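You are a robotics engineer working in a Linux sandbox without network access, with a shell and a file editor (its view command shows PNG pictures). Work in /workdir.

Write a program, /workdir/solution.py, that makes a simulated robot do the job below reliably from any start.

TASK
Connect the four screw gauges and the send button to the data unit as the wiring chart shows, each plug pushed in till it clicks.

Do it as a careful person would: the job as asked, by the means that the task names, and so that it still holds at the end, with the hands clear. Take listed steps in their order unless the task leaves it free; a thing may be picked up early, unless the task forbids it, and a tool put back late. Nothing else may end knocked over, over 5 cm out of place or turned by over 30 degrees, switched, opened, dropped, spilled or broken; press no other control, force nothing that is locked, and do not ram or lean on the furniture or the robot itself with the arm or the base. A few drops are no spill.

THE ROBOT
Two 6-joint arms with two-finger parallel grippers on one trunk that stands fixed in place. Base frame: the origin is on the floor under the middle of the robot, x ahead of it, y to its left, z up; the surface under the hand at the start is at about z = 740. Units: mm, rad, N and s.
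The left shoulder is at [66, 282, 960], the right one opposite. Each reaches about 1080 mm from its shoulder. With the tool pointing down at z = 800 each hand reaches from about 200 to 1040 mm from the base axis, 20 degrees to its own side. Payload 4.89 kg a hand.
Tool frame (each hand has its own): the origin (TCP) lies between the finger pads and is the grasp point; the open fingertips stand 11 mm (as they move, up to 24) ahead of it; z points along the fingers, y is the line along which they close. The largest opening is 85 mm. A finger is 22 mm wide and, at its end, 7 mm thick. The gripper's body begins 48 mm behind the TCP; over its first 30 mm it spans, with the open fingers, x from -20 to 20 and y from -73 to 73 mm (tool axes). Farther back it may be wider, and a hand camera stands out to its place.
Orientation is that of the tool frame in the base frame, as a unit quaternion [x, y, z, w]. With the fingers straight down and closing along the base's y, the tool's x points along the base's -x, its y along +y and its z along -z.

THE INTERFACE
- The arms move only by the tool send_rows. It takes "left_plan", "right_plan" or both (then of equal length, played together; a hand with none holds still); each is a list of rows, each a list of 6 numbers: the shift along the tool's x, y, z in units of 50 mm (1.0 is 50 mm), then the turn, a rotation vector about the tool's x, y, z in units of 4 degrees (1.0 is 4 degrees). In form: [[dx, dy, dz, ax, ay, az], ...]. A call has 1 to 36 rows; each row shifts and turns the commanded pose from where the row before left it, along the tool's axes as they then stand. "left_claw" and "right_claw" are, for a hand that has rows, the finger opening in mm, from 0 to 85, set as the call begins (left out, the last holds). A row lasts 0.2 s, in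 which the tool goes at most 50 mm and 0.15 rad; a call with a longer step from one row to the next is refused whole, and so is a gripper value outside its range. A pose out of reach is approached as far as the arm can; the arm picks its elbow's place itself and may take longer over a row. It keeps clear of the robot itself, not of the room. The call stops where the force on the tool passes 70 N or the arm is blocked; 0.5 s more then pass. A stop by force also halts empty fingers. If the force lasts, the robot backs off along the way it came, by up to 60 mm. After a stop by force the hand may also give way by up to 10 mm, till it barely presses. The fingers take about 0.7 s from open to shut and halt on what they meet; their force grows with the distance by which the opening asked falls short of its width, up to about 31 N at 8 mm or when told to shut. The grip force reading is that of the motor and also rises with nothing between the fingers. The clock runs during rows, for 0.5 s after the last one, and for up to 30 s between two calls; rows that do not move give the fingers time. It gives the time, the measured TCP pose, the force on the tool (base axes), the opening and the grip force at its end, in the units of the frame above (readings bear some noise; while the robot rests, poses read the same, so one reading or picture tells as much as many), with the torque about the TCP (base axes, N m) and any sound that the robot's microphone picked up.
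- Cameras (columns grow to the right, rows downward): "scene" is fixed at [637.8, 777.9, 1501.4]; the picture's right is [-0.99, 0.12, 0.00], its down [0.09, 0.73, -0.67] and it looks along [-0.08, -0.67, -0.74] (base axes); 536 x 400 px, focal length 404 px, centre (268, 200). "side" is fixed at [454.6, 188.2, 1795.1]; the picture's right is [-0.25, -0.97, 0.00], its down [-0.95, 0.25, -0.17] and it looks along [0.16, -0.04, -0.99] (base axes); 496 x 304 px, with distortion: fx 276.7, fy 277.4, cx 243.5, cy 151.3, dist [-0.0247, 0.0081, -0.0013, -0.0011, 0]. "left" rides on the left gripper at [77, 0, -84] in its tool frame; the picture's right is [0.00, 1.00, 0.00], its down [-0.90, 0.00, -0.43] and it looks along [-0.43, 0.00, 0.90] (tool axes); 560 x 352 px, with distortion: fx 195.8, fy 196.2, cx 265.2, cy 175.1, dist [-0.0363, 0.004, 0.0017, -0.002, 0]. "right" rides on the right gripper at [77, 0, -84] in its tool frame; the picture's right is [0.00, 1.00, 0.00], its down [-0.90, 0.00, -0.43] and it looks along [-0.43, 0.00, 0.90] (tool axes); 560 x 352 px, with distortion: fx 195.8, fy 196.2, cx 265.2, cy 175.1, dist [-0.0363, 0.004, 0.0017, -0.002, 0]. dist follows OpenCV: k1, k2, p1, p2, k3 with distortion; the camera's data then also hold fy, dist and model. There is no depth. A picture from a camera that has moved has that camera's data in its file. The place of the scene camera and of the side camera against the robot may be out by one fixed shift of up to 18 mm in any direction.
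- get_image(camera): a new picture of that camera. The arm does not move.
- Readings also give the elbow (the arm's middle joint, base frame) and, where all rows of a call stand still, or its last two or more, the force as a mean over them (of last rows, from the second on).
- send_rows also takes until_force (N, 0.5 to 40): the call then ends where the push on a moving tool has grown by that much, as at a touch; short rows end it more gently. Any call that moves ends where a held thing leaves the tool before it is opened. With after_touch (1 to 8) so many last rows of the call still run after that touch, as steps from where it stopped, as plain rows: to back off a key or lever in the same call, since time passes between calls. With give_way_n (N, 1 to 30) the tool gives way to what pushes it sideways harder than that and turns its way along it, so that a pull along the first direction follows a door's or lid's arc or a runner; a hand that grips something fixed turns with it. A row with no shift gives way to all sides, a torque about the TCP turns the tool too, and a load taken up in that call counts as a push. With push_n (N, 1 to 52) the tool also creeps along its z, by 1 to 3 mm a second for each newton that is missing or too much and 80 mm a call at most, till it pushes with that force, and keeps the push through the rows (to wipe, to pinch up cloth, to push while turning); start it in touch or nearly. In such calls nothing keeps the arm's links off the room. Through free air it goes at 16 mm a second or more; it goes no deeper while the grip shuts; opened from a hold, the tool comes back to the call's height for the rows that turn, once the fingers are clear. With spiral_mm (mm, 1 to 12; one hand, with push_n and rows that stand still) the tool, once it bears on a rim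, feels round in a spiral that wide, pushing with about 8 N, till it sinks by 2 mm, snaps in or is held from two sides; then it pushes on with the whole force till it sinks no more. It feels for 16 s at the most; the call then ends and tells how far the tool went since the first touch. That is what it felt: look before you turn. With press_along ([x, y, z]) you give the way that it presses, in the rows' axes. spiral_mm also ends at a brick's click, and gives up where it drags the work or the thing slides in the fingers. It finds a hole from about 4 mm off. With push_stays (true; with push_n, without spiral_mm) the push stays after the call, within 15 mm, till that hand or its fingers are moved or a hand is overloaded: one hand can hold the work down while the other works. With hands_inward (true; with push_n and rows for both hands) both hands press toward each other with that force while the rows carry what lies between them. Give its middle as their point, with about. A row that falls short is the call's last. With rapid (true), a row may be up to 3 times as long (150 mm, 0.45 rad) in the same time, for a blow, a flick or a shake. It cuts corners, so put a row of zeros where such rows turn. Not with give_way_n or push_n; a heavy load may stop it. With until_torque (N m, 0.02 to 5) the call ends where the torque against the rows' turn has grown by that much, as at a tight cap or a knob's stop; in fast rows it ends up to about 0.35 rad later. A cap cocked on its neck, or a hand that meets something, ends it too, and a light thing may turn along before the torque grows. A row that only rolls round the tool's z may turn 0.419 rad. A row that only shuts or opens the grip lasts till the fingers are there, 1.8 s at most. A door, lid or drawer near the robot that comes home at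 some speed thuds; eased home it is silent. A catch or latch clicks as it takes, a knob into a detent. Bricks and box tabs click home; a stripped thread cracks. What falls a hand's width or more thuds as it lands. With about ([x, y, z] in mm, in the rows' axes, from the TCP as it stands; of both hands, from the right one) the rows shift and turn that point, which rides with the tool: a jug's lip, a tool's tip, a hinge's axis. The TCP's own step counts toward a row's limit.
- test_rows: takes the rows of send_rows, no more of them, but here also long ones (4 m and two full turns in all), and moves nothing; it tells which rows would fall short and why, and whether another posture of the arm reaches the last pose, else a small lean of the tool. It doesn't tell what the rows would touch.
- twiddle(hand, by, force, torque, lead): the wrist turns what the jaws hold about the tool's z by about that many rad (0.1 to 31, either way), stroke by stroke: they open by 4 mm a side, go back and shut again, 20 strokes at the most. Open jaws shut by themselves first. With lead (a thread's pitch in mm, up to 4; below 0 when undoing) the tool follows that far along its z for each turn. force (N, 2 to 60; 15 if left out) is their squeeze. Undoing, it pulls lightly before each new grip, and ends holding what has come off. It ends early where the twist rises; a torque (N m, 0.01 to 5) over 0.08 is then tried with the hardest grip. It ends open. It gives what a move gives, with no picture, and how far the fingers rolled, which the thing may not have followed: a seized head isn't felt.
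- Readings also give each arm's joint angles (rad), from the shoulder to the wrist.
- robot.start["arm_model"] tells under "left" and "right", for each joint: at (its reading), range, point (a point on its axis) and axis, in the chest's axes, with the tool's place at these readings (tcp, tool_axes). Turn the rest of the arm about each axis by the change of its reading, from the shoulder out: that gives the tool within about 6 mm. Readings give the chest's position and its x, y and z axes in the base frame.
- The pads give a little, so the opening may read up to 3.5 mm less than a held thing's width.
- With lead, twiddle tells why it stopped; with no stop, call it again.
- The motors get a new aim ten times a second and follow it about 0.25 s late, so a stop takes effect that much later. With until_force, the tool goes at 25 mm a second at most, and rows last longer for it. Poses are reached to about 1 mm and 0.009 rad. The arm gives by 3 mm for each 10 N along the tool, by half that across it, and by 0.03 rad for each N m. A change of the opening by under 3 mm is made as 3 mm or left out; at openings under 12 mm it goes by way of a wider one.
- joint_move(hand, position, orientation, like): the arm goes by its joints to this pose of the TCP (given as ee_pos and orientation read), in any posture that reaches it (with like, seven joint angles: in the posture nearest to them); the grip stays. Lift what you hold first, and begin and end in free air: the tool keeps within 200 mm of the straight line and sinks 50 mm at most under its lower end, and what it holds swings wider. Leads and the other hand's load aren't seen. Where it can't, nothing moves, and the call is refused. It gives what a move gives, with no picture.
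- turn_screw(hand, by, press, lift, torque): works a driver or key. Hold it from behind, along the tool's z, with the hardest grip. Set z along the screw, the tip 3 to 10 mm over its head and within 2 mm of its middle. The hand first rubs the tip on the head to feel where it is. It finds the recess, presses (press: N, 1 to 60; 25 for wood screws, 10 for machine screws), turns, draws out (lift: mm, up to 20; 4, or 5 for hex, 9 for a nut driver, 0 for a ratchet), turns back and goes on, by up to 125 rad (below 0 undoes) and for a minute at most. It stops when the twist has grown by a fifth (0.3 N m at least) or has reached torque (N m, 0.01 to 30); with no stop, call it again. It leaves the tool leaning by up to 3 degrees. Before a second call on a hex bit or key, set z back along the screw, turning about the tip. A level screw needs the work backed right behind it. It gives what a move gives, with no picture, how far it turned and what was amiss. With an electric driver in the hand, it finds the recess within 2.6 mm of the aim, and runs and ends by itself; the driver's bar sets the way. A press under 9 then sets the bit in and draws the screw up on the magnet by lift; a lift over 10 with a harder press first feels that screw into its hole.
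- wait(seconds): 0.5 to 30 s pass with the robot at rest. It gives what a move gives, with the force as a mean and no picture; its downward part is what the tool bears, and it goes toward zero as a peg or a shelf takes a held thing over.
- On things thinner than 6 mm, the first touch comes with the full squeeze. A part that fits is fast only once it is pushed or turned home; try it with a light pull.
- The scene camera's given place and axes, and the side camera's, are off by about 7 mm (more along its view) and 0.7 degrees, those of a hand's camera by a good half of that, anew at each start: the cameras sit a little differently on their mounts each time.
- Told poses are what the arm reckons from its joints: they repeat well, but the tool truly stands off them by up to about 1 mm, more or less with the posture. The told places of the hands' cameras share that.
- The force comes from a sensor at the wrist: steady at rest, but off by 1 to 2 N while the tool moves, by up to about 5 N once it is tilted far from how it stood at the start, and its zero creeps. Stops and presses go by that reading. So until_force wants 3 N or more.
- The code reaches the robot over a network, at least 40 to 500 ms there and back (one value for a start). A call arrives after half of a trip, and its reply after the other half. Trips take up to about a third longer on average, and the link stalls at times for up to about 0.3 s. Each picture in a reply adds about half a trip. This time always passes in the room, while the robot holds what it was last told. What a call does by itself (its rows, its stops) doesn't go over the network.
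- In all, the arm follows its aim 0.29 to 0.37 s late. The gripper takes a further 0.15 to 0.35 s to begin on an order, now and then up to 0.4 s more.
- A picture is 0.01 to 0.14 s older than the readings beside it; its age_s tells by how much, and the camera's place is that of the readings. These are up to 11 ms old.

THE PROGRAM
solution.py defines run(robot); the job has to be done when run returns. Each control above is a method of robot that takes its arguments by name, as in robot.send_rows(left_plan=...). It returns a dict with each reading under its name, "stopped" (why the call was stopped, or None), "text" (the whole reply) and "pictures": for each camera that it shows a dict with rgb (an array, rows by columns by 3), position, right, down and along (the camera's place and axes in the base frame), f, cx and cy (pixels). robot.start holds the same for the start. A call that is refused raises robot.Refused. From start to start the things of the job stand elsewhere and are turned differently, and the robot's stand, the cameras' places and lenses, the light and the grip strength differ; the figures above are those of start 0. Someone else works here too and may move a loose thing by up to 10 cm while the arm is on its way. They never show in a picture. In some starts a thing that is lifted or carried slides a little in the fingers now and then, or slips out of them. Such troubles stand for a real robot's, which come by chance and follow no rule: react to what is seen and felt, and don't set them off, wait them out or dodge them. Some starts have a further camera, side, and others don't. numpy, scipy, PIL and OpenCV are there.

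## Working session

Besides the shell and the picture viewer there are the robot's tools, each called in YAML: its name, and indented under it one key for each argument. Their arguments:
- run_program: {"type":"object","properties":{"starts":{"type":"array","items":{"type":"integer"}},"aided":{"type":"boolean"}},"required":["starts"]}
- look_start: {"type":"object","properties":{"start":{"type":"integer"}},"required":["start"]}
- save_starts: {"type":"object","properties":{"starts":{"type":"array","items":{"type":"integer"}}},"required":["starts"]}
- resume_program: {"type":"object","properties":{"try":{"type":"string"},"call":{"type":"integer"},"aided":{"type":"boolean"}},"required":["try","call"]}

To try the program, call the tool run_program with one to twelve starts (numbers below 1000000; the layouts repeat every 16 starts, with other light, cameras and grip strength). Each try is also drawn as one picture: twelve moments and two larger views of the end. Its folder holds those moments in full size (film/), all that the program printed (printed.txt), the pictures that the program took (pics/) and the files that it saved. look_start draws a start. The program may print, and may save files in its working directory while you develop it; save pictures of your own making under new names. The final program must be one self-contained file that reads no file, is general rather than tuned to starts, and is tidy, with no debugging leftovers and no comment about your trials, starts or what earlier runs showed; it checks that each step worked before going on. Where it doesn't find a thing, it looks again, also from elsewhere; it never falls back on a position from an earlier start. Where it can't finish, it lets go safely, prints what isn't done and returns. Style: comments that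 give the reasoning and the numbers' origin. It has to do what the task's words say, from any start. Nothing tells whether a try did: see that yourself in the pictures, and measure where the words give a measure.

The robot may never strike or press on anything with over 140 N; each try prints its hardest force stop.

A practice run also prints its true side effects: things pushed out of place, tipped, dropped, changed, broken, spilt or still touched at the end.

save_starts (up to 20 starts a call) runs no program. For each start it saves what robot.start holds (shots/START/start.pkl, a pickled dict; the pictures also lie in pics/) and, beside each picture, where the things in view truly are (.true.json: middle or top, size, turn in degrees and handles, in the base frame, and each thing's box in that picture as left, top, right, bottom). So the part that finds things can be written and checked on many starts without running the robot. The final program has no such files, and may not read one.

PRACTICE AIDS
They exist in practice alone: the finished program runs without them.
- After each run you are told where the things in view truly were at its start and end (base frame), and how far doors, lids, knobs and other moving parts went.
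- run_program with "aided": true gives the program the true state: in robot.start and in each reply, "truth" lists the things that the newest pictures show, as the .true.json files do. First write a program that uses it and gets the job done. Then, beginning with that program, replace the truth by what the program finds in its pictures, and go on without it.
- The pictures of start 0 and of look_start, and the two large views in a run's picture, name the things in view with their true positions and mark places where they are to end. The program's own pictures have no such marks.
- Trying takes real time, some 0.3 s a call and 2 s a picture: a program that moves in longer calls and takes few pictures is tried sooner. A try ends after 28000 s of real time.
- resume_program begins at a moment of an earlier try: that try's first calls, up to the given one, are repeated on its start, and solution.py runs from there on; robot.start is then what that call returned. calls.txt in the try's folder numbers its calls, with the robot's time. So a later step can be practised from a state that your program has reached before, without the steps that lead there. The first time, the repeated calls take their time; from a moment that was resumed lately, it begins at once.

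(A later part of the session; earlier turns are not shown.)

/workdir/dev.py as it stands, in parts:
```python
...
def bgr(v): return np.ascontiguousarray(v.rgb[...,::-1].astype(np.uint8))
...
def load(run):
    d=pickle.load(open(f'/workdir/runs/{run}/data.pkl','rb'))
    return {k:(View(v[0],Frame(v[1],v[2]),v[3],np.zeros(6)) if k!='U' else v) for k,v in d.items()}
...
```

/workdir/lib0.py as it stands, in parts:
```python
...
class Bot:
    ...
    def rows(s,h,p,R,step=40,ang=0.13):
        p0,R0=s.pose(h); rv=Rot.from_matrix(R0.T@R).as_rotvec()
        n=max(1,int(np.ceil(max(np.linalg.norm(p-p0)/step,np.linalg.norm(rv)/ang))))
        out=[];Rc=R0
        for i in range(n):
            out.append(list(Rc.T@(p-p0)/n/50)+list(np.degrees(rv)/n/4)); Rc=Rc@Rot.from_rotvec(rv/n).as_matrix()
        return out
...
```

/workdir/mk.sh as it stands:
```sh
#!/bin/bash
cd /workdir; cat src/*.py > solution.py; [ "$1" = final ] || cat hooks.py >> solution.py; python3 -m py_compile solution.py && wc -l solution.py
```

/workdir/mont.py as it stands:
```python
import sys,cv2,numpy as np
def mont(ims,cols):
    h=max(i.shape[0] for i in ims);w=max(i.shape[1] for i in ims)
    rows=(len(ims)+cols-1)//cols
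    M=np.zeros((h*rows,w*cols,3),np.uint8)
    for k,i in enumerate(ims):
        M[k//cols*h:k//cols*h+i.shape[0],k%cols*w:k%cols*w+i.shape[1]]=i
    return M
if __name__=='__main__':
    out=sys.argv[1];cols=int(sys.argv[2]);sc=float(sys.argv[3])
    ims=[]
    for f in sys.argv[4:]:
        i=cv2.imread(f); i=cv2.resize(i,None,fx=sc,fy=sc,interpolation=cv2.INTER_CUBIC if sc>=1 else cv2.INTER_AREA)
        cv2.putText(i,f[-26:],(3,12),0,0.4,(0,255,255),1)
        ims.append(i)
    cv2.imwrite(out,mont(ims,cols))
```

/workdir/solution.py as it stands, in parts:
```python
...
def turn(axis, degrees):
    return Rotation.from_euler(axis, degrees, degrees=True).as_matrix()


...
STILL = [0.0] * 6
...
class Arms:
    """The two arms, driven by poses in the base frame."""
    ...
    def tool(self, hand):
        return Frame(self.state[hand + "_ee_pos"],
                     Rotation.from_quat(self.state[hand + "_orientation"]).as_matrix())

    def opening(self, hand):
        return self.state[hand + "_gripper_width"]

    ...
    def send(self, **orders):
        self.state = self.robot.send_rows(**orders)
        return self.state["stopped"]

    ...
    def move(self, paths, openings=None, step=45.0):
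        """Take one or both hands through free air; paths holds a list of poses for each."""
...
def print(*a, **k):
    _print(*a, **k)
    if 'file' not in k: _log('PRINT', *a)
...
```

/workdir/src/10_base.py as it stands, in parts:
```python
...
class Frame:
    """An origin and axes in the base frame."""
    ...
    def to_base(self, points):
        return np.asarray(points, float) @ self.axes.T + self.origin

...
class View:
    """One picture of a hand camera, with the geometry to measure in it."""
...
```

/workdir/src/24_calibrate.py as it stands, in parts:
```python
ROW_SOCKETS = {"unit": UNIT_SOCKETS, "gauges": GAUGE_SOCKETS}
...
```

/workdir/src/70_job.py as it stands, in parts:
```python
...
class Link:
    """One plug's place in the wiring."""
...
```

run_program:
  starts: [0]
  aided: true

```text
start 0: the program crashed; ended at 2 s after 2 calls; force stops 0; side effects: none; picture: runs/010_start0/film.png
truly, at the start (base frame, mm): red lead middle [544.0, 222.0, 743.0]; red plug middle [550.0, 476.0, 748.0], turned -92.0 degrees; red plug middle [539.0, -31.0, 748.0], turned -81.0 degrees; blue lead middle [632.0, 216.0, 743.0]; blue plug middle [631.0, 480.0, 748.0], turned -71.0 degrees; blue plug middle [633.0, -48.0, 748.0], turned -81.0 degrees; yellow lead middle [484.0, 170.0, 743.0]; yellow plug middle [494.0, 364.0, 748.0], turned -111.0 degrees; yellow plug middle [474.0, -23.0, 748.0], turned -40.0 degrees; white lead middle [667.0, 130.0, 743.0]; white plug middle [649.0, 333.0, 748.0], turned -74.0 degrees; white plug middle [684.0, -73.0, 748.0], turned -78.0 degrees; black lead middle [611.0, -237.0, 743.0]; black plug middle [586.0, -147.0, 748.0], turned 62.0 degrees; wiring chart middle [940.0, -89.0, 908.0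], turned -105.0 degrees
truly, at the end (base frame, mm): red lead middle [544.0, 222.0, 743.0]; red plug middle [550.0, 476.0, 748.0], turned -92.0 degrees; red plug middle [539.0, -31.0, 748.0], turned -81.0 degrees; blue lead middle [632.0, 216.0, 743.0]; blue plug middle [631.0, 480.0, 748.0], turned -71.0 degrees; blue plug middle [633.0, -48.0, 748.0], turned -81.0 degrees; yellow lead middle [484.0, 170.0, 743.0]; yellow plug middle [494.0, 364.0, 748.0], turned -111.0 degrees; yellow plug middle [474.0, -23.0, 748.0], turned -40.0 degrees; white lead middle [667.0, 130.0, 743.0]; white plug middle [649.0, 333.0, 748.0], turned -74.0 degrees; white plug middle [684.0, -73.0, 748.0], turned -78.0 degrees; black lead middle [611.0, -237.0, 743.0]; black plug middle [586.0, -147.0, 748.0], turned 62.0 degrees
t 1.8 pics 0
Traceback (most recent call last):
  File "solution.py", line 1094, in run
    _run(robot)
    ~~~~^^^^^^^
  File "solution.py", line 1021, in run
    job.work()
    ~~~~~~~~^^
  File "solution.py", line 1006, in work
    self.prepare()
    ~~~~~~~~~~~~^^
  File "solution.py", line 1049, in g
    r = f(self, *a, **k)
  File "solution.py", line 834, in prepare
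    self.locate_rows()
    ~~~~~~~~~~~~~~~~^^
  File "solution.py", line 812, in locate_rows
    score, unit = find_unit(self.arms.look("right"))
                            ~~~~~~~~~~~~~~^^^^^^^^^
  File "solution.py", line 1057, in _look
    _VIEWS.append(dict(hand=hand, pic=q, origin=v.tool.origin, axes=v.tool.axes, opening=v.opening, t=rep['t'],
                                                                                                      ~~~^^^^^
KeyError: 't'
```

```bash
cd /workdir && sed -i "s/t=rep\['t'\]/t=self.state['t']/" hooks.py && ./mk.sh
```

```text
1100 solution.py
```

run_program:
  starts: [0]
  aided: true

```text
start 0: the program ran to its end; ended at 464 s after 207 calls; force stops 0; side effects: none; picture: runs/011_start0/film.png
truly, at the start (base frame, mm): red lead middle [544.0, 222.0, 743.0]; red plug middle [550.0, 476.0, 748.0], turned -92.0 degrees; red plug middle [539.0, -31.0, 748.0], turned -81.0 degrees; blue lead middle [632.0, 216.0, 743.0]; blue plug middle [631.0, 480.0, 748.0], turned -71.0 degrees; blue plug middle [633.0, -48.0, 748.0], turned -81.0 degrees; yellow lead middle [484.0, 170.0, 743.0]; yellow plug middle [494.0, 364.0, 748.0], turned -111.0 degrees; yellow plug middle [474.0, -23.0, 748.0], turned -40.0 degrees; white lead middle [667.0, 130.0, 743.0]; white plug middle [649.0, 333.0, 748.0], turned -74.0 degrees; white plug middle [684.0, -73.0, 748.0], turned -78.0 degrees; black lead middle [611.0, -237.0, 743.0]; black plug middle [586.0, -147.0, 748.0], turned 62.0 degrees; wiring chart middle [940.0, -89.0, 908.0], turned -105.0 degrees
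truly, at the end (base frame, mm): red lead middle [613.0, 234.0, 768.0]; red plug middle [693.0, 430.0, 786.0], turned 156.0 degrees; red plug middle [693.0, 39.0, 786.0], turned -2.0 degrees; blue lead middle [607.0, 156.0, 762.0]; blue plug middle [693.0, 359.0, 786.0], turned 156.0 degrees; blue plug middle [687.0, -47.0, 783.0], turned -174.0 degrees; yellow lead middle [603.0, 183.0, 769.0]; yellow plug middle [693.0, 290.0, 786.0], turned 150.0 degrees; yellow plug middle [693.0, 83.0, 786.0], turned 18.0 degrees; white lead middle [603.0, 103.0, 762.0]; white plug middle [693.0, 220.0, 786.0], turned 127.0 degrees; white plug middle [693.0, -5.0, 786.0], turned 4.0 degrees; black lead middle [620.0, -156.0, 762.0]; black plug middle [696.0, -93.0, 785.0], turned 166.0 degrees; wiring chart middle [940.0, -89.0, 908.0], turned -105.0 degrees
the blue plug did not click
the blue plug did not click
no plug can be taken
no plug can be taken
no plug can be taken
no plug can be taken
no plug can be taken
no plug can be taken
no plug can be taken
Not done: blue plug into socket 4 from the left of the unit
t 462.9 pics 70
```

```bash
cd /workdir && grep -v "look " runs/011_start0/log.txt | cut -c1-260 | head -230
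```

```text
  24.2 rows [('unit', array([708.9,  -5.5, 784.9]), np.float64(0.01)), ('gauges', array([709.9, 324.2, 785.6]), np.float64(0.01))] mount [array([ 5. ,  1.2, -0.9]), array([-3. , -2.4, -4.2])] button [ -13.9 -192.1  -20. ] [('red', 'g', 0), ('blue', 'g', 1), ('
  29.6 SURVEY yellow(-214,369,88 q0.91) yellow(-236,-20,-93 q0.91) red(-171,-28,-91 q0.88) red(-159,481,89 q0.89) blue(-77,485,90 q0.88) blue(-77,-44,-88 q0.85) black(-125,-144,85 q0.81) white(-57,338,92 q0.75) white(-24,-71,-80 q0.73)
  29.6 DRAG white(-57,338,92 q0.75) [-36.   8.   0.]
  34.6    close white(-58,339,92 q0.75) err [ 2.3 -1.5  0.2] tilt 90
  36.2      send left 2 {} [651.1 334.2 792.4] F [-0.7 -0.4  0.4] w 0.0 g 22.6   
  39.9      send left 17 {'until_force': 4} [651.4 334.1 779.8] F [-0.4 -0.5  0.9] w 0.0 g 22.5  stopped in row 15 (left hand): the force on the tool changed by as much as was asked; the commanded pose now l 
  44.7      send left 20 {} [613.9 341.5 779.9] F [-4.   0.6  7. ] w 0.0 g 21.0   
  46.2      send left 3 {} [615.2 340.9 833.1] F [ 0.  -0.4 -0.4] w 0.0 g 22.5   
  48.0 SURVEY yellow(-236,-20,-93 q0.92) yellow(-215,369,88 q0.90) red(-171,-28,-91 q0.88) red(-159,481,89 q0.89) blue(-80,483,77 q0.88) blue(-77,-44,-88 q0.86) black(-125,-144,85 q0.80) white(-86,343,94 q0.76) white(-24,-62,-80 q0.72)
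  48.0 CONNECT blue(-77,-44,-88 q0.86) unit 3 [708.9 -49.5 784.9]
  55.3    close blue(-77,-44,-90 q0.86) err [-1.   0.8  0.2] tilt 90
  56.9      send right 2 {} [632.2 -41.6 791.6] F [ 0.5 -0.7 -0.3] w 25.2 g 0.1   
  60.1      send right 12 {'until_force': 4} [632.1 -41.1 768. ] F [ 1.3 -0.2 -0.1] w 25.2 g 0.0   
  62.1      send right 3 {'right_claw': 0} [632.1 -41.1 768.1] F [ 1.2 -0.2 -0.7] w 16.0 g 30.3   
  68.2      send right 26 {'until_force': 6.0} [645.1 -50.4 834.9] F [-0.2  0.2 -0.3] w 16.0 g 31.0   
  70.8      send right 9 {'until_force': 6.0} [672.8 -48.6 804.2] F [ 0.4  0.  -0.4] w 16.0 g 30.7   
  88.9      send right 3 {'push_n': 20.0, 'spiral_mm': 4} [682.8 -49.5 804.5] F [-6.2 -5.9  1.3] w 16.0 g 30.9   ['the right tool went since the first touch: [3.3, -0.4, -0.8]']
  91.1      send right 3 {'right_claw': 25.0} [682.7 -49.5 804.5] F [ 0.3 -0.4  0. ] w 24.8 g 0.1   
  92.7      send right 4 {} [670.1 -47.6 856.5] F [ 0.  -0.3 -0.7] w 24.8 g 0.0   
  92.7 PRINT the blue plug did not click
  94.3 SURVEY yellow(-236,-20,-93 q0.92) yellow(-214,369,88 q0.91) red(-171,-28,-91 q0.88) red(-158,482,89 q0.89) blue(-94,405,77 q0.88) black(-125,-143,85 q0.81) white(-86,343,95 q0.76) blue(-16,-44,-2 q0.78) white(-24,-63,-79 q0.66)
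  94.3 DRAG white(-24,-63,-79 q0.66) [-114.   -8.    0.]
  99.1    close white(-25,-62,-81 q0.66) err [ 0.7 -0.3  0.2] tilt 90
 100.7      send right 2 {} [684.1 -67.  791.6] F [0.4 0.4 0.2] w 0.0 g 25.3   
 104.4      send right 16 {'until_force': 4} [684.3 -67.5 779.9] F [0.2 0.4 0.6] w 0.0 g 24.8  stopped in row 15 (right hand): the force on the tool changed by as much as was asked; the commanded pose now  
 112.5      send right 36 {} [579.1 -73.7 777.5] F [ 0.8  0.  -0.3] w 0.0 g 25.0   
 115.3      send right 10 {} [569.3 -74.9 777.4] F [ 0.2  0.1 -0.3] w 0.0 g 24.9   
 116.6      send right 3 {} [569.3 -74.9 832.4] F [ 0.5  0.3 -0.2] w 0.0 g 24.9   
 118.5 SURVEY yellow(-236,-20,-93 q0.92) yellow(-214,369,88 q0.90) red(-171,-28,-89 q0.88) red(-158,482,89 q0.89) blue(-94,405,77 q0.88) blue(-42,-59,-29 q0.88) black(-125,-143,85 q0.81) white(-86,340,95 q0.76) white(-81,-71,-90 q0.74)
 118.5 DRAG white(-81,-71,-90 q0.74) [-18.   8.   0.]
 122.8    close white(-81,-69,-89 q0.74) err [1.3 0.  0.2] tilt 90
 124.4      send right 2 {} [627.9 -74.9 791.8] F [0.8 0.4 0.3] w 0.0 g 25.3   
 128.3      send right 16 {'until_force': 4} [628.6 -75.1 780. ] F [0.1 0.3 0.1] w 0.0 g 25.0  stopped in row 16 (right hand): the force on the tool changed by as much as was asked; the commanded pose now  
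 132.1      send right 15 {} [609.8 -66.6 779.8] F [-2.4  1.3  6.2] w 0.0 g 21.1   
 133.5      send right 3 {} [610.8 -66.8 832.9] F [ 0.4  0.5 -0.7] w 0.0 g 24.6   
 135.3 SURVEY yellow(-214,369,88 q0.91) yellow(-236,-20,-93 q0.91) red(-171,-27,-89 q0.88) red(-159,482,89 q0.89) blue(-94,405,77 q0.87) blue(-43,-63,-30 q0.89) black(-125,-144,85 q0.81) white(-98,-63,-95 q0.77) white(-86,344,97 q0.76)
 135.3 CONNECT blue(-43,-63,-30 q0.89) unit 3 [708.9 -49.5 784.9]
 139.6    close blue(-42,-63,-30 q0.89) err [-0.  -0.7 -1.8] tilt 84
 141.2      send right 2 {} [660.6 -64.8 792. ] F [1.  0.1 0.2] w 24.8 g 0.1   
 144.6      send right 13 {'until_force': 4} [660.5 -65.  767.6] F [ 0.6 -0.4  0.4] w 24.8 g 0.1   
 146.4      send right 3 {'right_claw': 0} [660.5 -65.  767.7] F [ 0.6 -0.6  0.7] w 16.0 g 30.5   
 150.8      send right 18 {'until_force': 6.0} [646.9 -49.6 834.4] F [ 0.3  0.1 -0.5] w 16.0 g 30.5   
 153.4      send right 9 {'until_force': 6.0} [673.9 -49.7 804.1] F [0.8 0.2 0.3] w 16.0 g 31.2   
 164.8      send right 3 {'push_n': 20.0, 'spiral_mm': 4} [685.5 -49.3 808.3] F [-1.3  0.3 -0.2] w 16.0 g 30.8  stopped in row 3 (right hand): it sank and bears again, or is held from two sides; the commanded pose is now t ['the right tool went since the first
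 166.4      send right 3 {'right_claw': 25.0} [685.5 -49.3 808.3] F [0.2 0.  0. ] w 24.8 g 0.1   
 168.0      send right 4 {} [676.8 -49.1 861.7] F [0.5 0.3 0. ] w 24.8 g 0.0   
 168.0 PRINT the blue plug did not click
 169.6 SURVEY yellow(-236,-20,-93 q0.91) yellow(-215,369,88 q0.90) red(-171,-28,-89 q0.87) red(-159,482,89 q0.89) blue(-94,404,76 q0.88) black(-125,-144,85 q0.81) blue(-11,-42,-5 q0.81) white(-97,-63,-94 q0.77) white(-86,343,97 q0.76)
 169.6 CONNECT white(-86,343,97 q0.76) gauges 3 [710.  219.2 785.6]
 176.7    close white(-88,346,99 q0.76) err [-0.1  0.   0.2] tilt 90
 178.4      send left 2 {} [622.1 332.6 791.5] F [-0.7 -0.3  0.8] w 24.8 g 0.0   
 181.6      send left 12 {'until_force': 4} [622.6 333.6 768.2] F [-0.3 -0.2  1.1] w 24.8 g 0.0   
 183.6      send left 3 {'left_claw': 0} [622.6 333.6 768.2] F [-0.2 -0.2  1. ] w 16.0 g 31.1   
 191.4      send left 35 {'until_force': 6.0} [648.5 218.3 834.8] F [ 0.1  0.  -0.2] w 16.0 g 30.9   
 193.8      send left 8 {'until_force': 6.0} [674.9 218.4 805.8] F [-0.4 -1.2  0.8] w 16.0 g 30.4   
 198.0      send left 3 {'push_n': 20.0, 'spiral_mm': 4} [690.1 219.2 806.7] F [-1.4 -0.4  1. ] w 16.0 g 30.8 HEARD snap stopped in row 3 (left hand): it sank and bears again, or is held from two sides; the commanded pose is now th ['the left tool went since t
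 199.8      send left 3 {'left_claw': 25.0} [690.  219.2 806.6] F [ 0.2 -0.5  0.7] w 24.8 g 0.1   
 201.4      send left 4 {} [679.  217.7 859.9] F [ 0.  -0.9  0.1] w 24.8 g 0.0   
 203.4    home? white gauges [ 0. 77.]
 203.4 SURVEY yellow(-214,369,88 q0.91) yellow(-236,-20,-93 q0.91) red(-171,-28,-89 q0.88) red(-158,481,89 q0.89) blue(-94,404,76 q0.88) black(-125,-144,85 q0.80) white(-97,-103,-78 q0.79) blue(-11,-42,-5 q0.81)
 203.4 CONNECT blue(-94,404,76 q0.88) gauges 1 [709.9 359.2 785.6]
 210.2    close blue(-95,405,77 q0.88) err [-0.3 -1.3  0.2] tilt 90
 211.8      send left 2 {} [612.2 392.4 792. ] F [ 0.  -0.3  0.7] w 24.8 g 0.1   
 215.2      send left 13 {'until_force': 4} [612.4 392.7 767. ] F [-0.1 -0.5  1.2] w 24.8 g 0.1   
 217.2      send left 3 {'left_claw': 0} [612.3 392.6 767.1] F [ 0.3 -0.3  1. ] w 16.0 g 31.3   
 222.8      send left 24 {'until_force': 6.0} [647.5 360.1 834.4] F [-0.2 -0.7  0.1] w 16.0 g 30.3   
 225.5      send left 9 {'until_force': 6.0} [674.3 359.8 804.7] F [ 0.1 -0.7  0.1] w 16.0 g 30.9   
 230.1      send left 3 {'push_n': 20.0, 'spiral_mm': 4} [688.3 359.3 805.5] F [-1.5  0.5  0.4] w 16.0 g 31.1 HEARD snap stopped in row 3 (left hand): it sank and bears again, or is held from two sides; the commanded pose is now th ['the left tool went since t
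 231.9      send left 3 {'left_claw': 25.0} [688.3 359.3 805.5] F [-0.1 -0.4  0.5] w 24.8 g 0.0   
 233.6      send left 4 {} [677.  358.7 859.1] F [-0.3 -0.1  0.6] w 24.8 g 0.1   
 235.2    home? blue gauges [ 0. 83.]
 235.2    home? white gauges [ 0. 75.]
 235.2 SURVEY yellow(-236,-20,-93 q0.92) yellow(-214,369,88 q0.90) red(-171,-28,-89 q0.87) red(-158,482,89 q0.89) black(-125,-144,85 q0.81) blue(-11,-42,-5 q0.82) white(-97,-103,-77 q0.79)
 235.2 CONNECT white(-97,-103,-77 q0.79) unit 2 [708.9  -5.5 784.9]
 241.8    close white(-98,-103,-80 q0.79) err [-0.7 -1.5  0.2] tilt 90
 243.3      send right 2 {} [ 609.3 -100.8  791.3] F [ 0.6 -0.3  0.1] w 24.8 g 0.0   
 246.5      send right 12 {'until_force': 4} [ 609.7 -100.6  768.1] F [ 0.8 -0.3  0. ] w 24.8 g 0.1   
 248.3      send right 3 {'right_claw': 0} [ 609.8 -100.7  768.1] F [ 1.1 -0.5 -0.4] w 16.0 g 30.7   
 255.5      send right 32 {'until_force': 6.0} [645.4  -5.1 834.5] F [ 1.1 -0.9 -1.4] w 16.0 g 30.5   
 258.1      send right 9 {'until_force': 6.0} [674.1  -5.8 805.6] F [-0.1 -0.2 -0.1] w 16.0 g 30.7   
 263.0      send right 3 {'push_n': 20.0, 'spiral_mm': 4} [690.1  -5.  806.4] F [-1.4 -0.3 -0.9] w 16.0 g 30.4 HEARD snap stopped in row 3 (right hand): it sank and bears again, or is held from two sides; the commanded pose is now t ['the right tool went since
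 264.8      send right 3 {'right_claw': 25.0} [690.   -5.  806.4] F [ 0.4 -0.4 -1.1] w 24.8 g 0.1   
 266.4      send right 4 {} [679.3  -4.3 859.7] F [ 1.   0.3 -0.4] w 24.8 g 0.0   
 268.2    home? blue gauges [ 0. 84.]
 268.2    home? white gauges [ 0. 77.]
 268.2    home? white unit [ 1. 84.]
 268.2 SURVEY yellow(-236,-19,-93 q0.92) yellow(-214,369,88 q0.91) red(-171,-27,-89 q0.88) red(-159,482,89 q0.89) black(-125,-144,85 q0.81) blue(-10,-41,-5 q0.82)
 268.2 CONNECT black(-125,-144,85 q0.81) unit 4 [708.9 -93.5 784.9]
 275.0    close black(-125,-146,84 q0.81) err [-2.  -4.9  0.2] tilt 90
 276.6      send right 2 {} [ 583.7 -159.5  791.9] F [-0.1  0.6  0.1] w 25.7 g 0.0   
 280.0      send right 13 {'until_force': 4} [ 584.  -159.7  767.9] F [ 0.5 -0.1 -0.1] w 25.7 g 0.0   
 281.8      send right 3 {'right_claw': 0} [ 584.  -159.7  767.9] F [ 0.7 -0.1  0.2] w 16.0 g 30.9   
 289.6      send right 35 {'until_force': 6.0} [646.  -94.4 834.7] F [ 1.2 -0.2 -0.4] w 16.0 g 30.8   
 292.1      send right 8 {'until_force': 6.0} [668.9 -94.1 804.9] F [ 0.5 -0.2 -0.4] w 16.0 g 31.4   
 296.6      send right 3 {'push_n': 20.0, 'spiral_mm': 4} [684.  -93.3 806.6] F [-1.7 -0.7  0. ] w 16.0 g 30.8 HEARD snap stopped in row 3 (right hand): it sank and bears again, or is held from two sides; the commanded pose is now t ['the right tool went since
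 298.2      send right 3 {'right_claw': 25.0} [684.  -93.3 806.6] F [ 0.5 -0.3 -0.5] w 24.8 g 0.0   
 299.9      send right 4 {} [672.6 -93.6 860.1] F [ 0.7 -0.3 -0.7] w 24.8 g 0.0   
 301.7    home? blue gauges [ 0. 84.]
 301.7    home? white gauges [ 1. 76.]
 301.7    home? white unit [ 0. 83.]
 301.7    home? black unit [-0. 66.]
 301.7 SURVEY yellow(-236,-20,-93 q0.91) yellow(-214,369,88 q0.90) red(-171,-28,-89 q0.88) red(-159,482,89 q0.89) blue(-11,-42,-5 q0.82)
 301.7 CONNECT red(-159,482,89 q0.89) gauges 0 [709.9 429.2 785.6]
 308.6    close red(-159,482,89 q0.89) err [-0.7 -1.8  0.2] tilt 90
 310.2      send left 2 {} [548.6 468.9 792.2] F [-0.3 -0.5  0.7] w 25.7 g 0.1   
 313.6      send left 13 {'until_force': 4} [549.6 468.9 767.8] F [ 0.  -0.6  0.7] w 25.7 g 0.1   
 315.5      send left 3 {'left_claw': 0} [549.5 468.9 767.7] F [-0.3 -0.7  1.1] w 16.0 g 30.4   
 323.3      send left 35 {'until_force': 6.0} [646.6 429.8 834.3] F [-0.2 -0.9 -0.2] w 16.0 g 31.4   
 325.9      send left 9 {'until_force': 6.0} [674.9 428.9 805.4] F [-0.1 -0.7  0.2] w 16.0 g 30.9   
 330.7      send left 3 {'push_n': 20.0, 'spiral_mm': 4} [687.8 429.4 806.3] F [-1.8  0.2 -0.1] w 16.0 g 30.8 HEARD snap stopped in row 3 (left hand): it sank and bears again, or is held from two sides; the commanded pose is now th ['the left tool went since t
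 332.5      send left 3 {'left_claw': 25.0} [689.1 429.4 806.1] F [-0.5 -0.6  0.2] w 24.8 g 0.1   
 334.2      send left 4 {} [677.1 428.8 859.3] F [ 0.4 -0.6  0.3] w 24.8 g 0.1   
 336.0    home? red gauges [-0. 87.]
 336.0    home? blue gauges [ 0. 83.]
 336.0    home? white gauges [ 1. 76.]
 336.0    home? white unit [ 0. 81.]
 336.0    home? black unit [-1. 68.]
 336.0 SURVEY yellow(-236,-20,-93 q0.92) yellow(-214,369,88 q0.91) red(-171,5,-90 q0.89) blue(-11,-41,-5 q0.80)
 336.0 CONNECT red(-171,5,-90 q0.89) unit 1 [708.9  38.5 784.9]
 342.6    close red(-171,5,-90 q0.89) err [-1.   0.4  0.2] tilt 90
 344.3      send right 2 {} [538.5   6.9 791.5] F [ 1.3 -0.4  0.2] w 25.2 g 0.0   
 347.5      send right 12 {'until_force': 4} [538.5   7.8 768. ] F [ 0.9  0.  -0.2] w 25.2 g 0.1   
 349.3      send right 3 {'right_claw': 0} [538.5   7.7 767.9] F [ 0.8  0.3 -0.1] w 16.0 g 30.5   
 357.3      send right 36 {'until_force': 6.0} [645.8  39.6 834.3] F [ 0.4 -0.3 -0.2] w 16.0 g 30.5   
 359.9      send right 9 {'until_force': 6.0} [672.8  38.3 804.9] F [ 0.9 -0.3  0.2] w 16.0 g 30.8   
 364.6      send right 3 {'push_n': 20.0, 'spiral_mm': 4} [687.2  38.9 806.3] F [-1.9  0.4 -0.5] w 16.0 g 31.3 HEARD snap stopped in row 3 (right hand): it sank and bears again, or is held from two sides; the commanded pose is now t ['the right tool went since
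 366.4      send right 3 {'right_claw': 25.0} [688.4  38.8 805.7] F [ 0.6 -0.2 -0.6] w 24.8 g 0.0   
 368.0      send right 4 {} [676.1  39.3 859.9] F [ 0.5 -0.5 -1. ] w 24.8 g 0.1   
 369.8    home? red gauges [-0. 87.]
 369.8    home? blue gauges [ 0. 83.]
 369.8    home? white gauges [ 1. 80.]
 369.8    home? red unit [ 1. 87.]
 369.8    home? white unit [ 1. 83.]
 369.8    home? black unit [-0. 65.]
 369.8 SURVEY yellow(-236,-20,-93 q0.92) yellow(-214,369,88 q0.90) blue(-11,-42,-5 q0.81)
 369.8 CONNECT yellow(-214,369,88 q0.90) gauges 2 [709.9 289.2 785.6]
 375.8    close yellow(-215,369,87 q0.90) err [-0.5 -2.3  0.2] tilt 90
 377.3      send left 2 {} [492.9 356.1 791.4] F [-0.3 -1.   1.6] w 24.8 g 0.1   
 380.5      send left 12 {'until_force': 4} [493.2 357.4 767.7] F [ 0.  -0.7  1. ] w 24.8 g 0.0   
 382.3      send left 3 {'left_claw': 0} [493.1 356.3 767.5] F [-0.2 -0.5  1. ] w 16.0 g 30.9   
 390.4      send left 36 {'until_force': 6.0} [596.3 306.9 834.5] F [ 0.1 -1.   0.9] w 16.0 g 30.9   
 393.4      send left 11 {'until_force': 6.0} [647.5 289.7 834. ] F [-0.1 -1.4  0.5] w 16.0 g 30.7   
 395.8      send left 8 {'until_force': 6.0} [674.6 289.3 805.2] F [ 0.4 -1.   0.5] w 16.0 g 31.0   
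 400.2      send left 3 {'push_n': 20.0, 'spiral_mm': 4} [687.3 289.7 806.2] F [-1.7 -0.7  0.2] w 16.0 g 31.1 HEARD snap stopped in row 3 (left hand): it sank and bears again, or is held from two sides; the commanded pose is now th ['the left tool went since t
 402.1      send left 3 {'left_claw': 25.0} [687.3 289.7 806.2] F [-0.5 -0.9  0.8] w 24.8 g 0.0   
 403.7      send left 4 {} [676.5 288.9 859.8] F [ 0.1 -0.3  0. ] w 24.8 g 0.1   
 405.5    home? red gauges [-0. 88.]
 405.5    home? blue gauges [ 1. 85.]
 405.5    home? yellow gauges [ 1. 85.]
 405.5    home? white gauges [ 1. 76.]
 405.5    home? red unit [ 1. 87.]
 405.5    home? white unit [ 0. 81.]
 405.5    home? black unit [-1. 66.]
 405.5 SURVEY yellow(-228,8,-108 q0.92) blue(-13,-42,-5 q0.81)
 405.5 CONNECT yellow(-228,8,-108 q0.92) unit 0 [708.9  82.5 784.9]
 411.5    close yellow(-228,8,-108 q0.92) err [-0.1  0.6  0.2] tilt 90
 413.4      send right 2 {} [483.4   9.9 792.1] F [ 0.8 -0.2 -0.4] w 25.2 g 0.0   
 416.8      send right 13 {'until_force': 4} [483.5   9.7 768.1] F [ 1.2  0.  -0.6] w 25.2 g 0.1   
 418.8      send right 3 {'right_claw': 0} [483.5   9.7 768.3] F [ 1.2 -0.1 -0.3] w 16.0 g 30.9   
 426.8      send right 36 {'until_force': 6.0} [590.9  61.3 834.8] F [ 0.3 -0.6 -0.5] w 16.0 g 30.5   
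 429.9      send right 12 {'until_force': 6.0} [646.2  81.6 834.5] F [ 0.2 -0.5 -0.3] w 16.0 g 30.8   
 432.6      send right 9 {'until_force': 6.0} [673.6  83.2 805. ] F [ 0.8 -0.4 -0.6] w 16.0 g 31.2   
 437.3      send right 3 {'push_n': 20.0, 'spiral_mm': 4} [688.7  83.3 807. ] F [-1.1 -1.   0.1] w 16.0 g 31.3 HEARD snap stopped in row 3 (right hand): it sank and bears again, or is held from two sides; the commanded pose is now t ['the right tool went since
 439.1      send right 3 {'right_claw': 25.0} [688.7  83.3 806.9] F [ 0.5 -0.5 -0.2] w 24.8 g 0.1   
 440.7      send right 4 {} [678.1  84.1 860.3] F [ 0.8 -0.4 -0.7] w 24.8 g 0.0   
 442.7    home? red gauges [-0. 89.]
 442.7    home? blue gauges [ 1. 85.]
 442.7    home? yellow gauges [ 1. 86.]
 442.7    home? white gauges [ 0. 75.]
 442.7    home? yellow unit [ 0. 91.]
 442.7    home? red unit [ 1. 86.]
 442.7    home? white unit [ 0. 81.]
 442.7    home? black unit [-1. 68.]
 442.7 SURVEY blue(-12,-41,-5 q0.80)
 442.7 PRINT no plug can be taken
 446.0    home? red gauges [-0. 88.]
 446.0    home? blue gauges [ 1. 84.]
 446.0    home? yellow gauges [ 1. 84.]
 446.0    home? white gauges [ 1. 74.]
 446.0    home? yellow unit [ 0. 91.]
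 446.0    home? red unit [ 1. 86.]
 446.0    home? white unit [ 1. 82.]
 446.0    home? black unit [-0. 68.]
 446.0 SURVEY blue(-12,-41,-5 q0.82)
 446.0 PRINT no plug can be taken
 449.4    home? red gauges [-0. 89.]
 449.4    home? blue gauges [ 1. 85.]
 449.4    home? yellow gauges [ 1. 85.]
 449.4    home? white gauges [ 1. 74.]
 449.4    home? yellow unit [ 0. 92.]
 449.4    home? red unit [ 1. 86.]
 449.4    home? white unit [ 0. 82.]
 449.4    home? black unit [-1. 68.]
 449.4 SURVEY blue(-12,-41,-5 q0.81)
 449.4 PRINT no plug can be taken
 452.6    home? red gauges [-0. 87.]
 452.6    home? blue gauges [ 1. 83.]
 452.6    home? yellow gauges [ 1. 83.]
 452.6    home? white gauges [ 1. 78.]
 452.6    home? yellow unit [ 0. 91.]
 452.6    home? red unit [ 1. 85.]
 452.6    home? white unit [ 0. 82.]
 452.6    home? black unit [-1. 67.]
 452.6 SURVEY blue(-12,-41,-5 q0.81)
 452.6 PRINT no plug can be taken
 456.2    home? red gauges [-0. 87.]
 456.2    home? blue gauges [ 1. 83.]
 456.2    home? yellow gauges [ 1. 84.]
 456.2    home? white gauges [ 1. 78.]
 456.2    home? yellow unit [ 0. 92.]
 456.2    home? red unit [ 1. 86.]
 456.2    home? white unit [ 0. 83.]
 456.2    home? black unit [-0. 67.]
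 456.2 SURVEY blue(-12,-41,-5 q0.81)
 456.2 PRINT no plug can be taken
 459.5    home? red gauges [ 0. 89.]
 459.5    home? blue gauges [ 1. 84.]
 459.5    home? yellow gauges [ 1. 87.]
 459.5    home? white gauges [ 1. 77.]
 459.5    home? yellow unit [ 0. 91.]
 459.5    home? red unit [ 1. 85.]
 459.5    home? white unit [ 1. 83.]
 459.5    home? black unit [-1. 66.]
 459.5 SURVEY blue(-11,-41,-5 q0.82)
 459.5 PRINT no plug can be taken
 462.9    home? red gauges [ 0. 88.]
 462.9    home? blue gauges [ 1. 83.]
 462.9    home? yellow gauges [ 1. 83.]
 462.9    home? white gauges [ 1. 74.]
 462.9    home? yellow unit [ 0. 91.]
```

View /workdir/runs/011_start0/film.png

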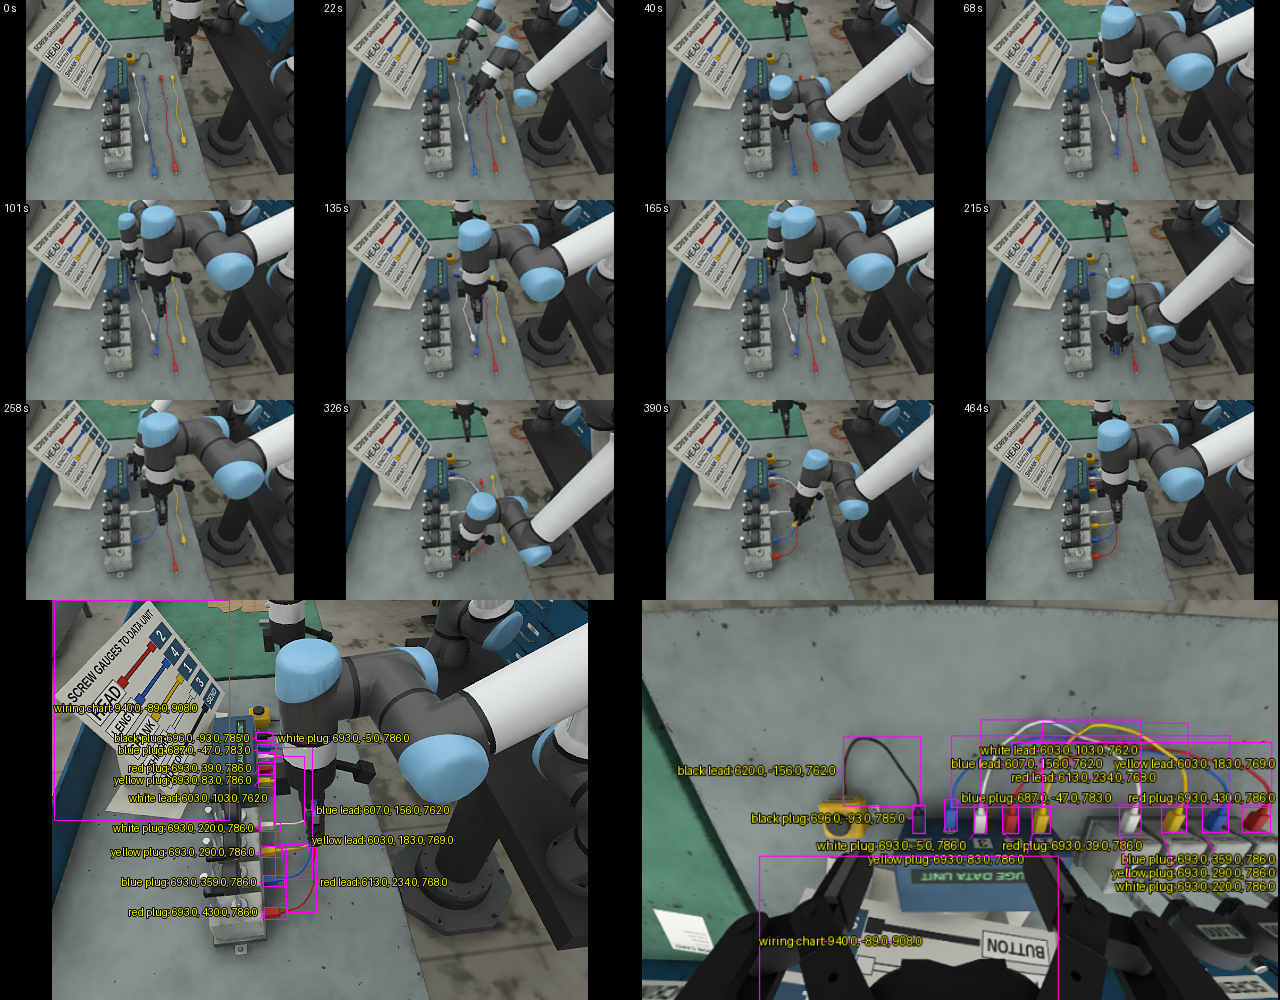

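```bash
cd /workdir && grep "spiral" runs/011_start0/log.txt | sed 's/.*spiral_mm.: 4}//; s/stopped in row.*now t.*\[.the/ /' | cut -c1-200; grep -n "send_rows\|get_image" runs/011_start0/calls.txt | sed -n 36,52p | cut -c1-220; cat >> dev.py <<'E'
class Run:
    def __init__(s,run):
        d=pickle.load(open(f'/workdir/runs/{run}/views.pkl','rb'));s.d=d
        s.rows={n:Frame(*f) for n,f in d['rows'].items()};s.U=s.rows['unit'];s.meta=d['views']
        s.bench=np.mean([r.origin[2] for r in s.rows.values()])-45
        s.links=[Link(c,n,i,Frame(s.rows[n].to_base(ROW_SOCKETS[n][i]),s.rows[n].axes)) for c,n,i in d['links']]
    def __getitem__(s,i):
        m=s.meta[i];p=dict(m['pic']);p['rgb']=cv2.imdecode(p['rgb'],1)
        return View(p,Frame(m['origin'],m['axes']),m['opening'],s.d['mount'][m['hand']])
    def true(s,i,colour):
        t=s.meta[i]['truth'] or []
        if isinstance(t,dict): t=t['things']
        return [x for x in t if x['name']==colour+' plug']
def big(im,k=2): return cv2.resize(im,None,fx=k,fy=k,interpolation=cv2.INTER_CUBIC)
def label(im,t): cv2.putText(im,str(t),(3,14),0,0.5,(0,255,255),1);return im
E
cat > show.py <<'E'
from dev import *
R=Run(sys.argv[1]);cols=int(sys.argv[2]);k=float(sys.argv[3])
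cv2.imwrite('v/a.png',mont([label(big(bgr(R[int(i)])[:290],k),f"{i} {R.meta[int(i)]['hand']} {R.meta[int(i)]['tag']} {R.meta[int(i)]['t']}") for i in sys.argv[4:]],cols))
E
grep "look " runs/011_start0/log.txt | sed -n 18,46p | tr -s ' ' | tr '\n' ';'; python3 show.py 011_start0 3 1.2 22 24 25 27 31 33 43 48 49
```

```text
 [682.8 -49.5 804.5] F [-6.2 -5.9  1.3] w 16.0 g 30.9   ['the right tool went since the first touch: [3.3, -0.4, -0.8]']
 [685.5 -49.3 808.3] F [-1.3  0.3 -0.2] w 16.0 g 30.8    right tool went since the first touch: [4.2, 0.1, 3.1]']
 [690.1 219.2 806.7] F [-1.4 -0.4  1. ] w 16.0 g 30.8 HEARD snap   left tool went since the first touch: [9.0, -0.3, 1.3]']
 [688.3 359.3 805.5] F [-1.5  0.5  0.4] w 16.0 g 31.1 HEARD snap   left tool went since the first touch: [8.2, 0.0, 1.4]']
 [690.1  -5.  806.4] F [-1.4 -0.3 -0.9] w 16.0 g 30.4 HEARD snap   right tool went since the first touch: [8.4, 0.3, 1.6]']
 [684.  -93.3 806.6] F [-1.7 -0.7  0. ] w 16.0 g 30.8 HEARD snap   right tool went since the first touch: [10.8, 0.4, 1.4]']
 [687.8 429.4 806.3] F [-1.8  0.2 -0.1] w 16.0 g 30.8 HEARD snap   left tool went since the first touch: [8.4, 0.0, 1.5]']
 [687.2  38.9 806.3] F [-1.9  0.4 -0.5] w 16.0 g 31.3 HEARD snap   right tool went since the first touch: [8.2, 0.0, 1.5]']
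 [687.3 289.7 806.2] F [-1.7 -0.7  0.2] w 16.0 g 31.1 HEARD snap   left tool went since the first touch: [8.5, 0.0, 1.5]']
 [688.7  83.3 807. ] F [-1.1 -1.   0.1] w 16.0 g 31.3 HEARD snap   right tool went since the first touch: [8.0, 0.3, 1.5]']
36:36 48.0 s send_rows
37:37 48.1 s get_image
38:38 48.9 s get_image
39:39 55.3 s send_rows
40:40 55.5 s get_image
41:41 56.9 s send_rows
42:42 60.1 s send_rows
43:43 62.1 s send_rows
44:44 68.2 s send_rows
45:45 70.8 s send_rows
46:46 88.9 s send_rows
47:47 91.1 s send_rows
48:48 92.7 s send_rows
49:49 94.3 s send_rows
50:50 94.5 s get_image
51:51 95.3 s get_image
52:52 99.1 s send_rows
 29.6 look 17 left survey; 29.6 look 18 right survey; 34.6 look 19 left hover; 48.0 look 20 left survey; 48.0 look 21 right survey; 55.3 look 22 right hover; 94.3 look 23 left survey; 94.3 look 24 right survey; 99.1 look 25 right hover; 118.5 look 26 left survey; 118.5 look 27 right survey; 122.8 look 28 right hover; 135.3 look 29 left survey; 135.3 look 30 right survey; 139.6 look 31 right hover; 169.6 look 32 left survey; 169.6 look 33 right survey; 176.7 look 34 left hover; 203.4 look 35 left survey; 203.4 look 36 right survey; 210.2 look 37 left hover; 235.2 look 38 left survey; 235.2 look 39 right survey; 241.8 look 40 right hover; 268.2 look 41 left survey; 268.2 look 42 right survey; 275.0 look 43 right hover; 301.7 look 44 left survey; 301.7 look 45 right survey;
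```

View /workdir/v/a.png

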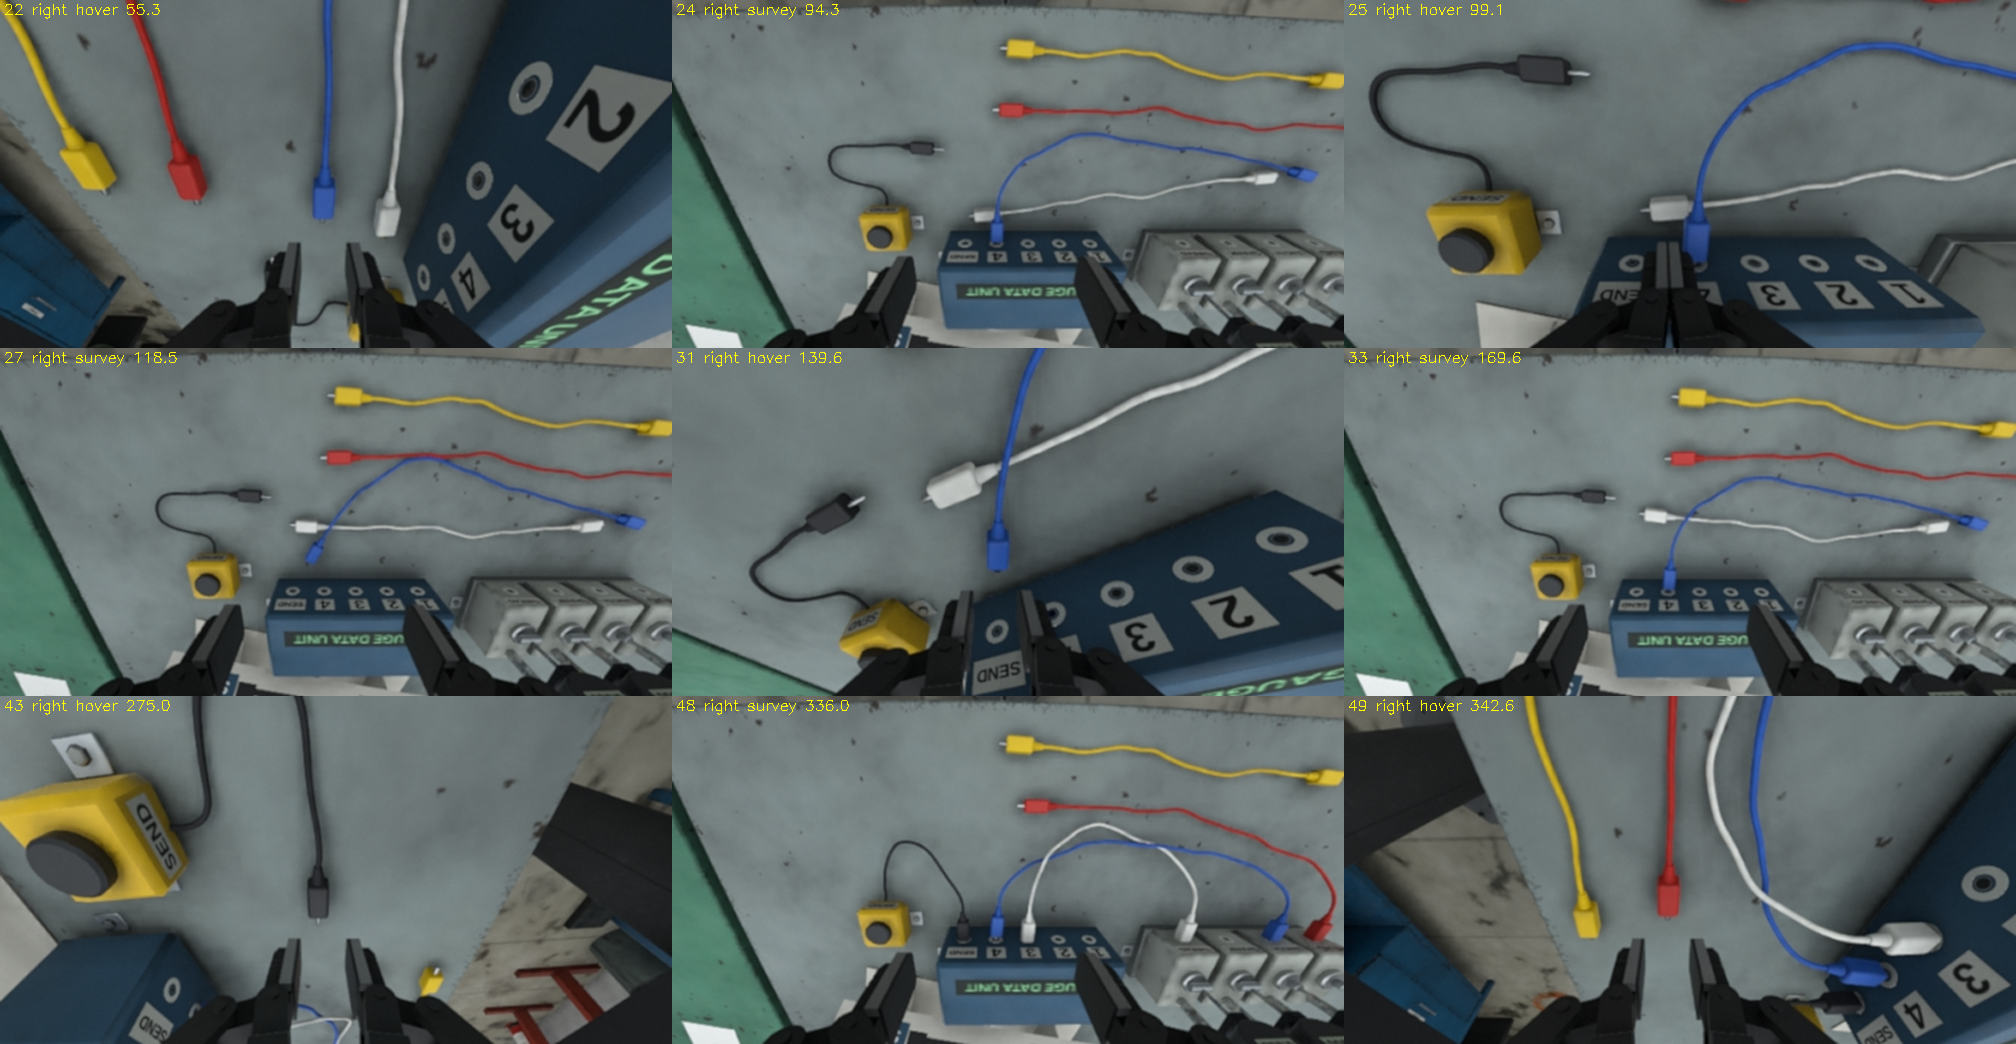

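```bash
cd /workdir && cat > exp1.py <<'E'


def run(robot):
    np.set_printoptions(precision=1, suppress=True, linewidth=250)
    A=Arms(robot); h='right'
    T0=A.tool(h)
    base=Frame([673.5,-49.5,805.5],T0.axes)
    tip=np.array([703.5,-49.5,785.5])
    def pose(dx,dy,dz,pitch,yaw):
        R=turn('z',yaw)@turn('y',pitch)
        return Frame(tip+R@(base.origin-tip)+[dx,dy,dz],R@base.axes)
    for (dy,dz,pitch,yaw) in [(0,0,0,0),(0,-1.5,0,0),(0,1.5,0,0),(2,0,0,0),(0,0,5,0),(0,0,-5,0),(0,0,10,0),(0,0,-10,0),(0,0,0,6)]:
        A.move({h:[pose(0,dy,dz,pitch,yaw)]},step=5)
        out=[]
        for k in range(14):
            p=A.tool(h)
            sh=np.array([6.0 if k==0 else 1.2,0,0])@p.axes/50
            A.send(right_plan=[[*map(float,sh),0,0,0],STILL,STILL])
            F=np.array(A.state['right_wrist_force'])
            out.append('%.1f:%.0f,%.0f,%.0f%s'%(A.tool(h).origin[0]-pose(0,dy,dz,pitch,yaw).origin[0],-F[0],F[1],F[2],'*SNAP*' if A.state.get('heard') else ''))
            if -F[0]>23 or A.state.get('heard'): break
        print((dy,dz,pitch,yaw),' '.join(out))
        A.move({h:[pose(0,dy,dz,pitch,yaw)]},step=2)
        print('    back',A.state.get('heard'),A.opening(h))
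E
cat src/[1-6]*.py exp1.py > solution.py
```

```text
(no output)
```

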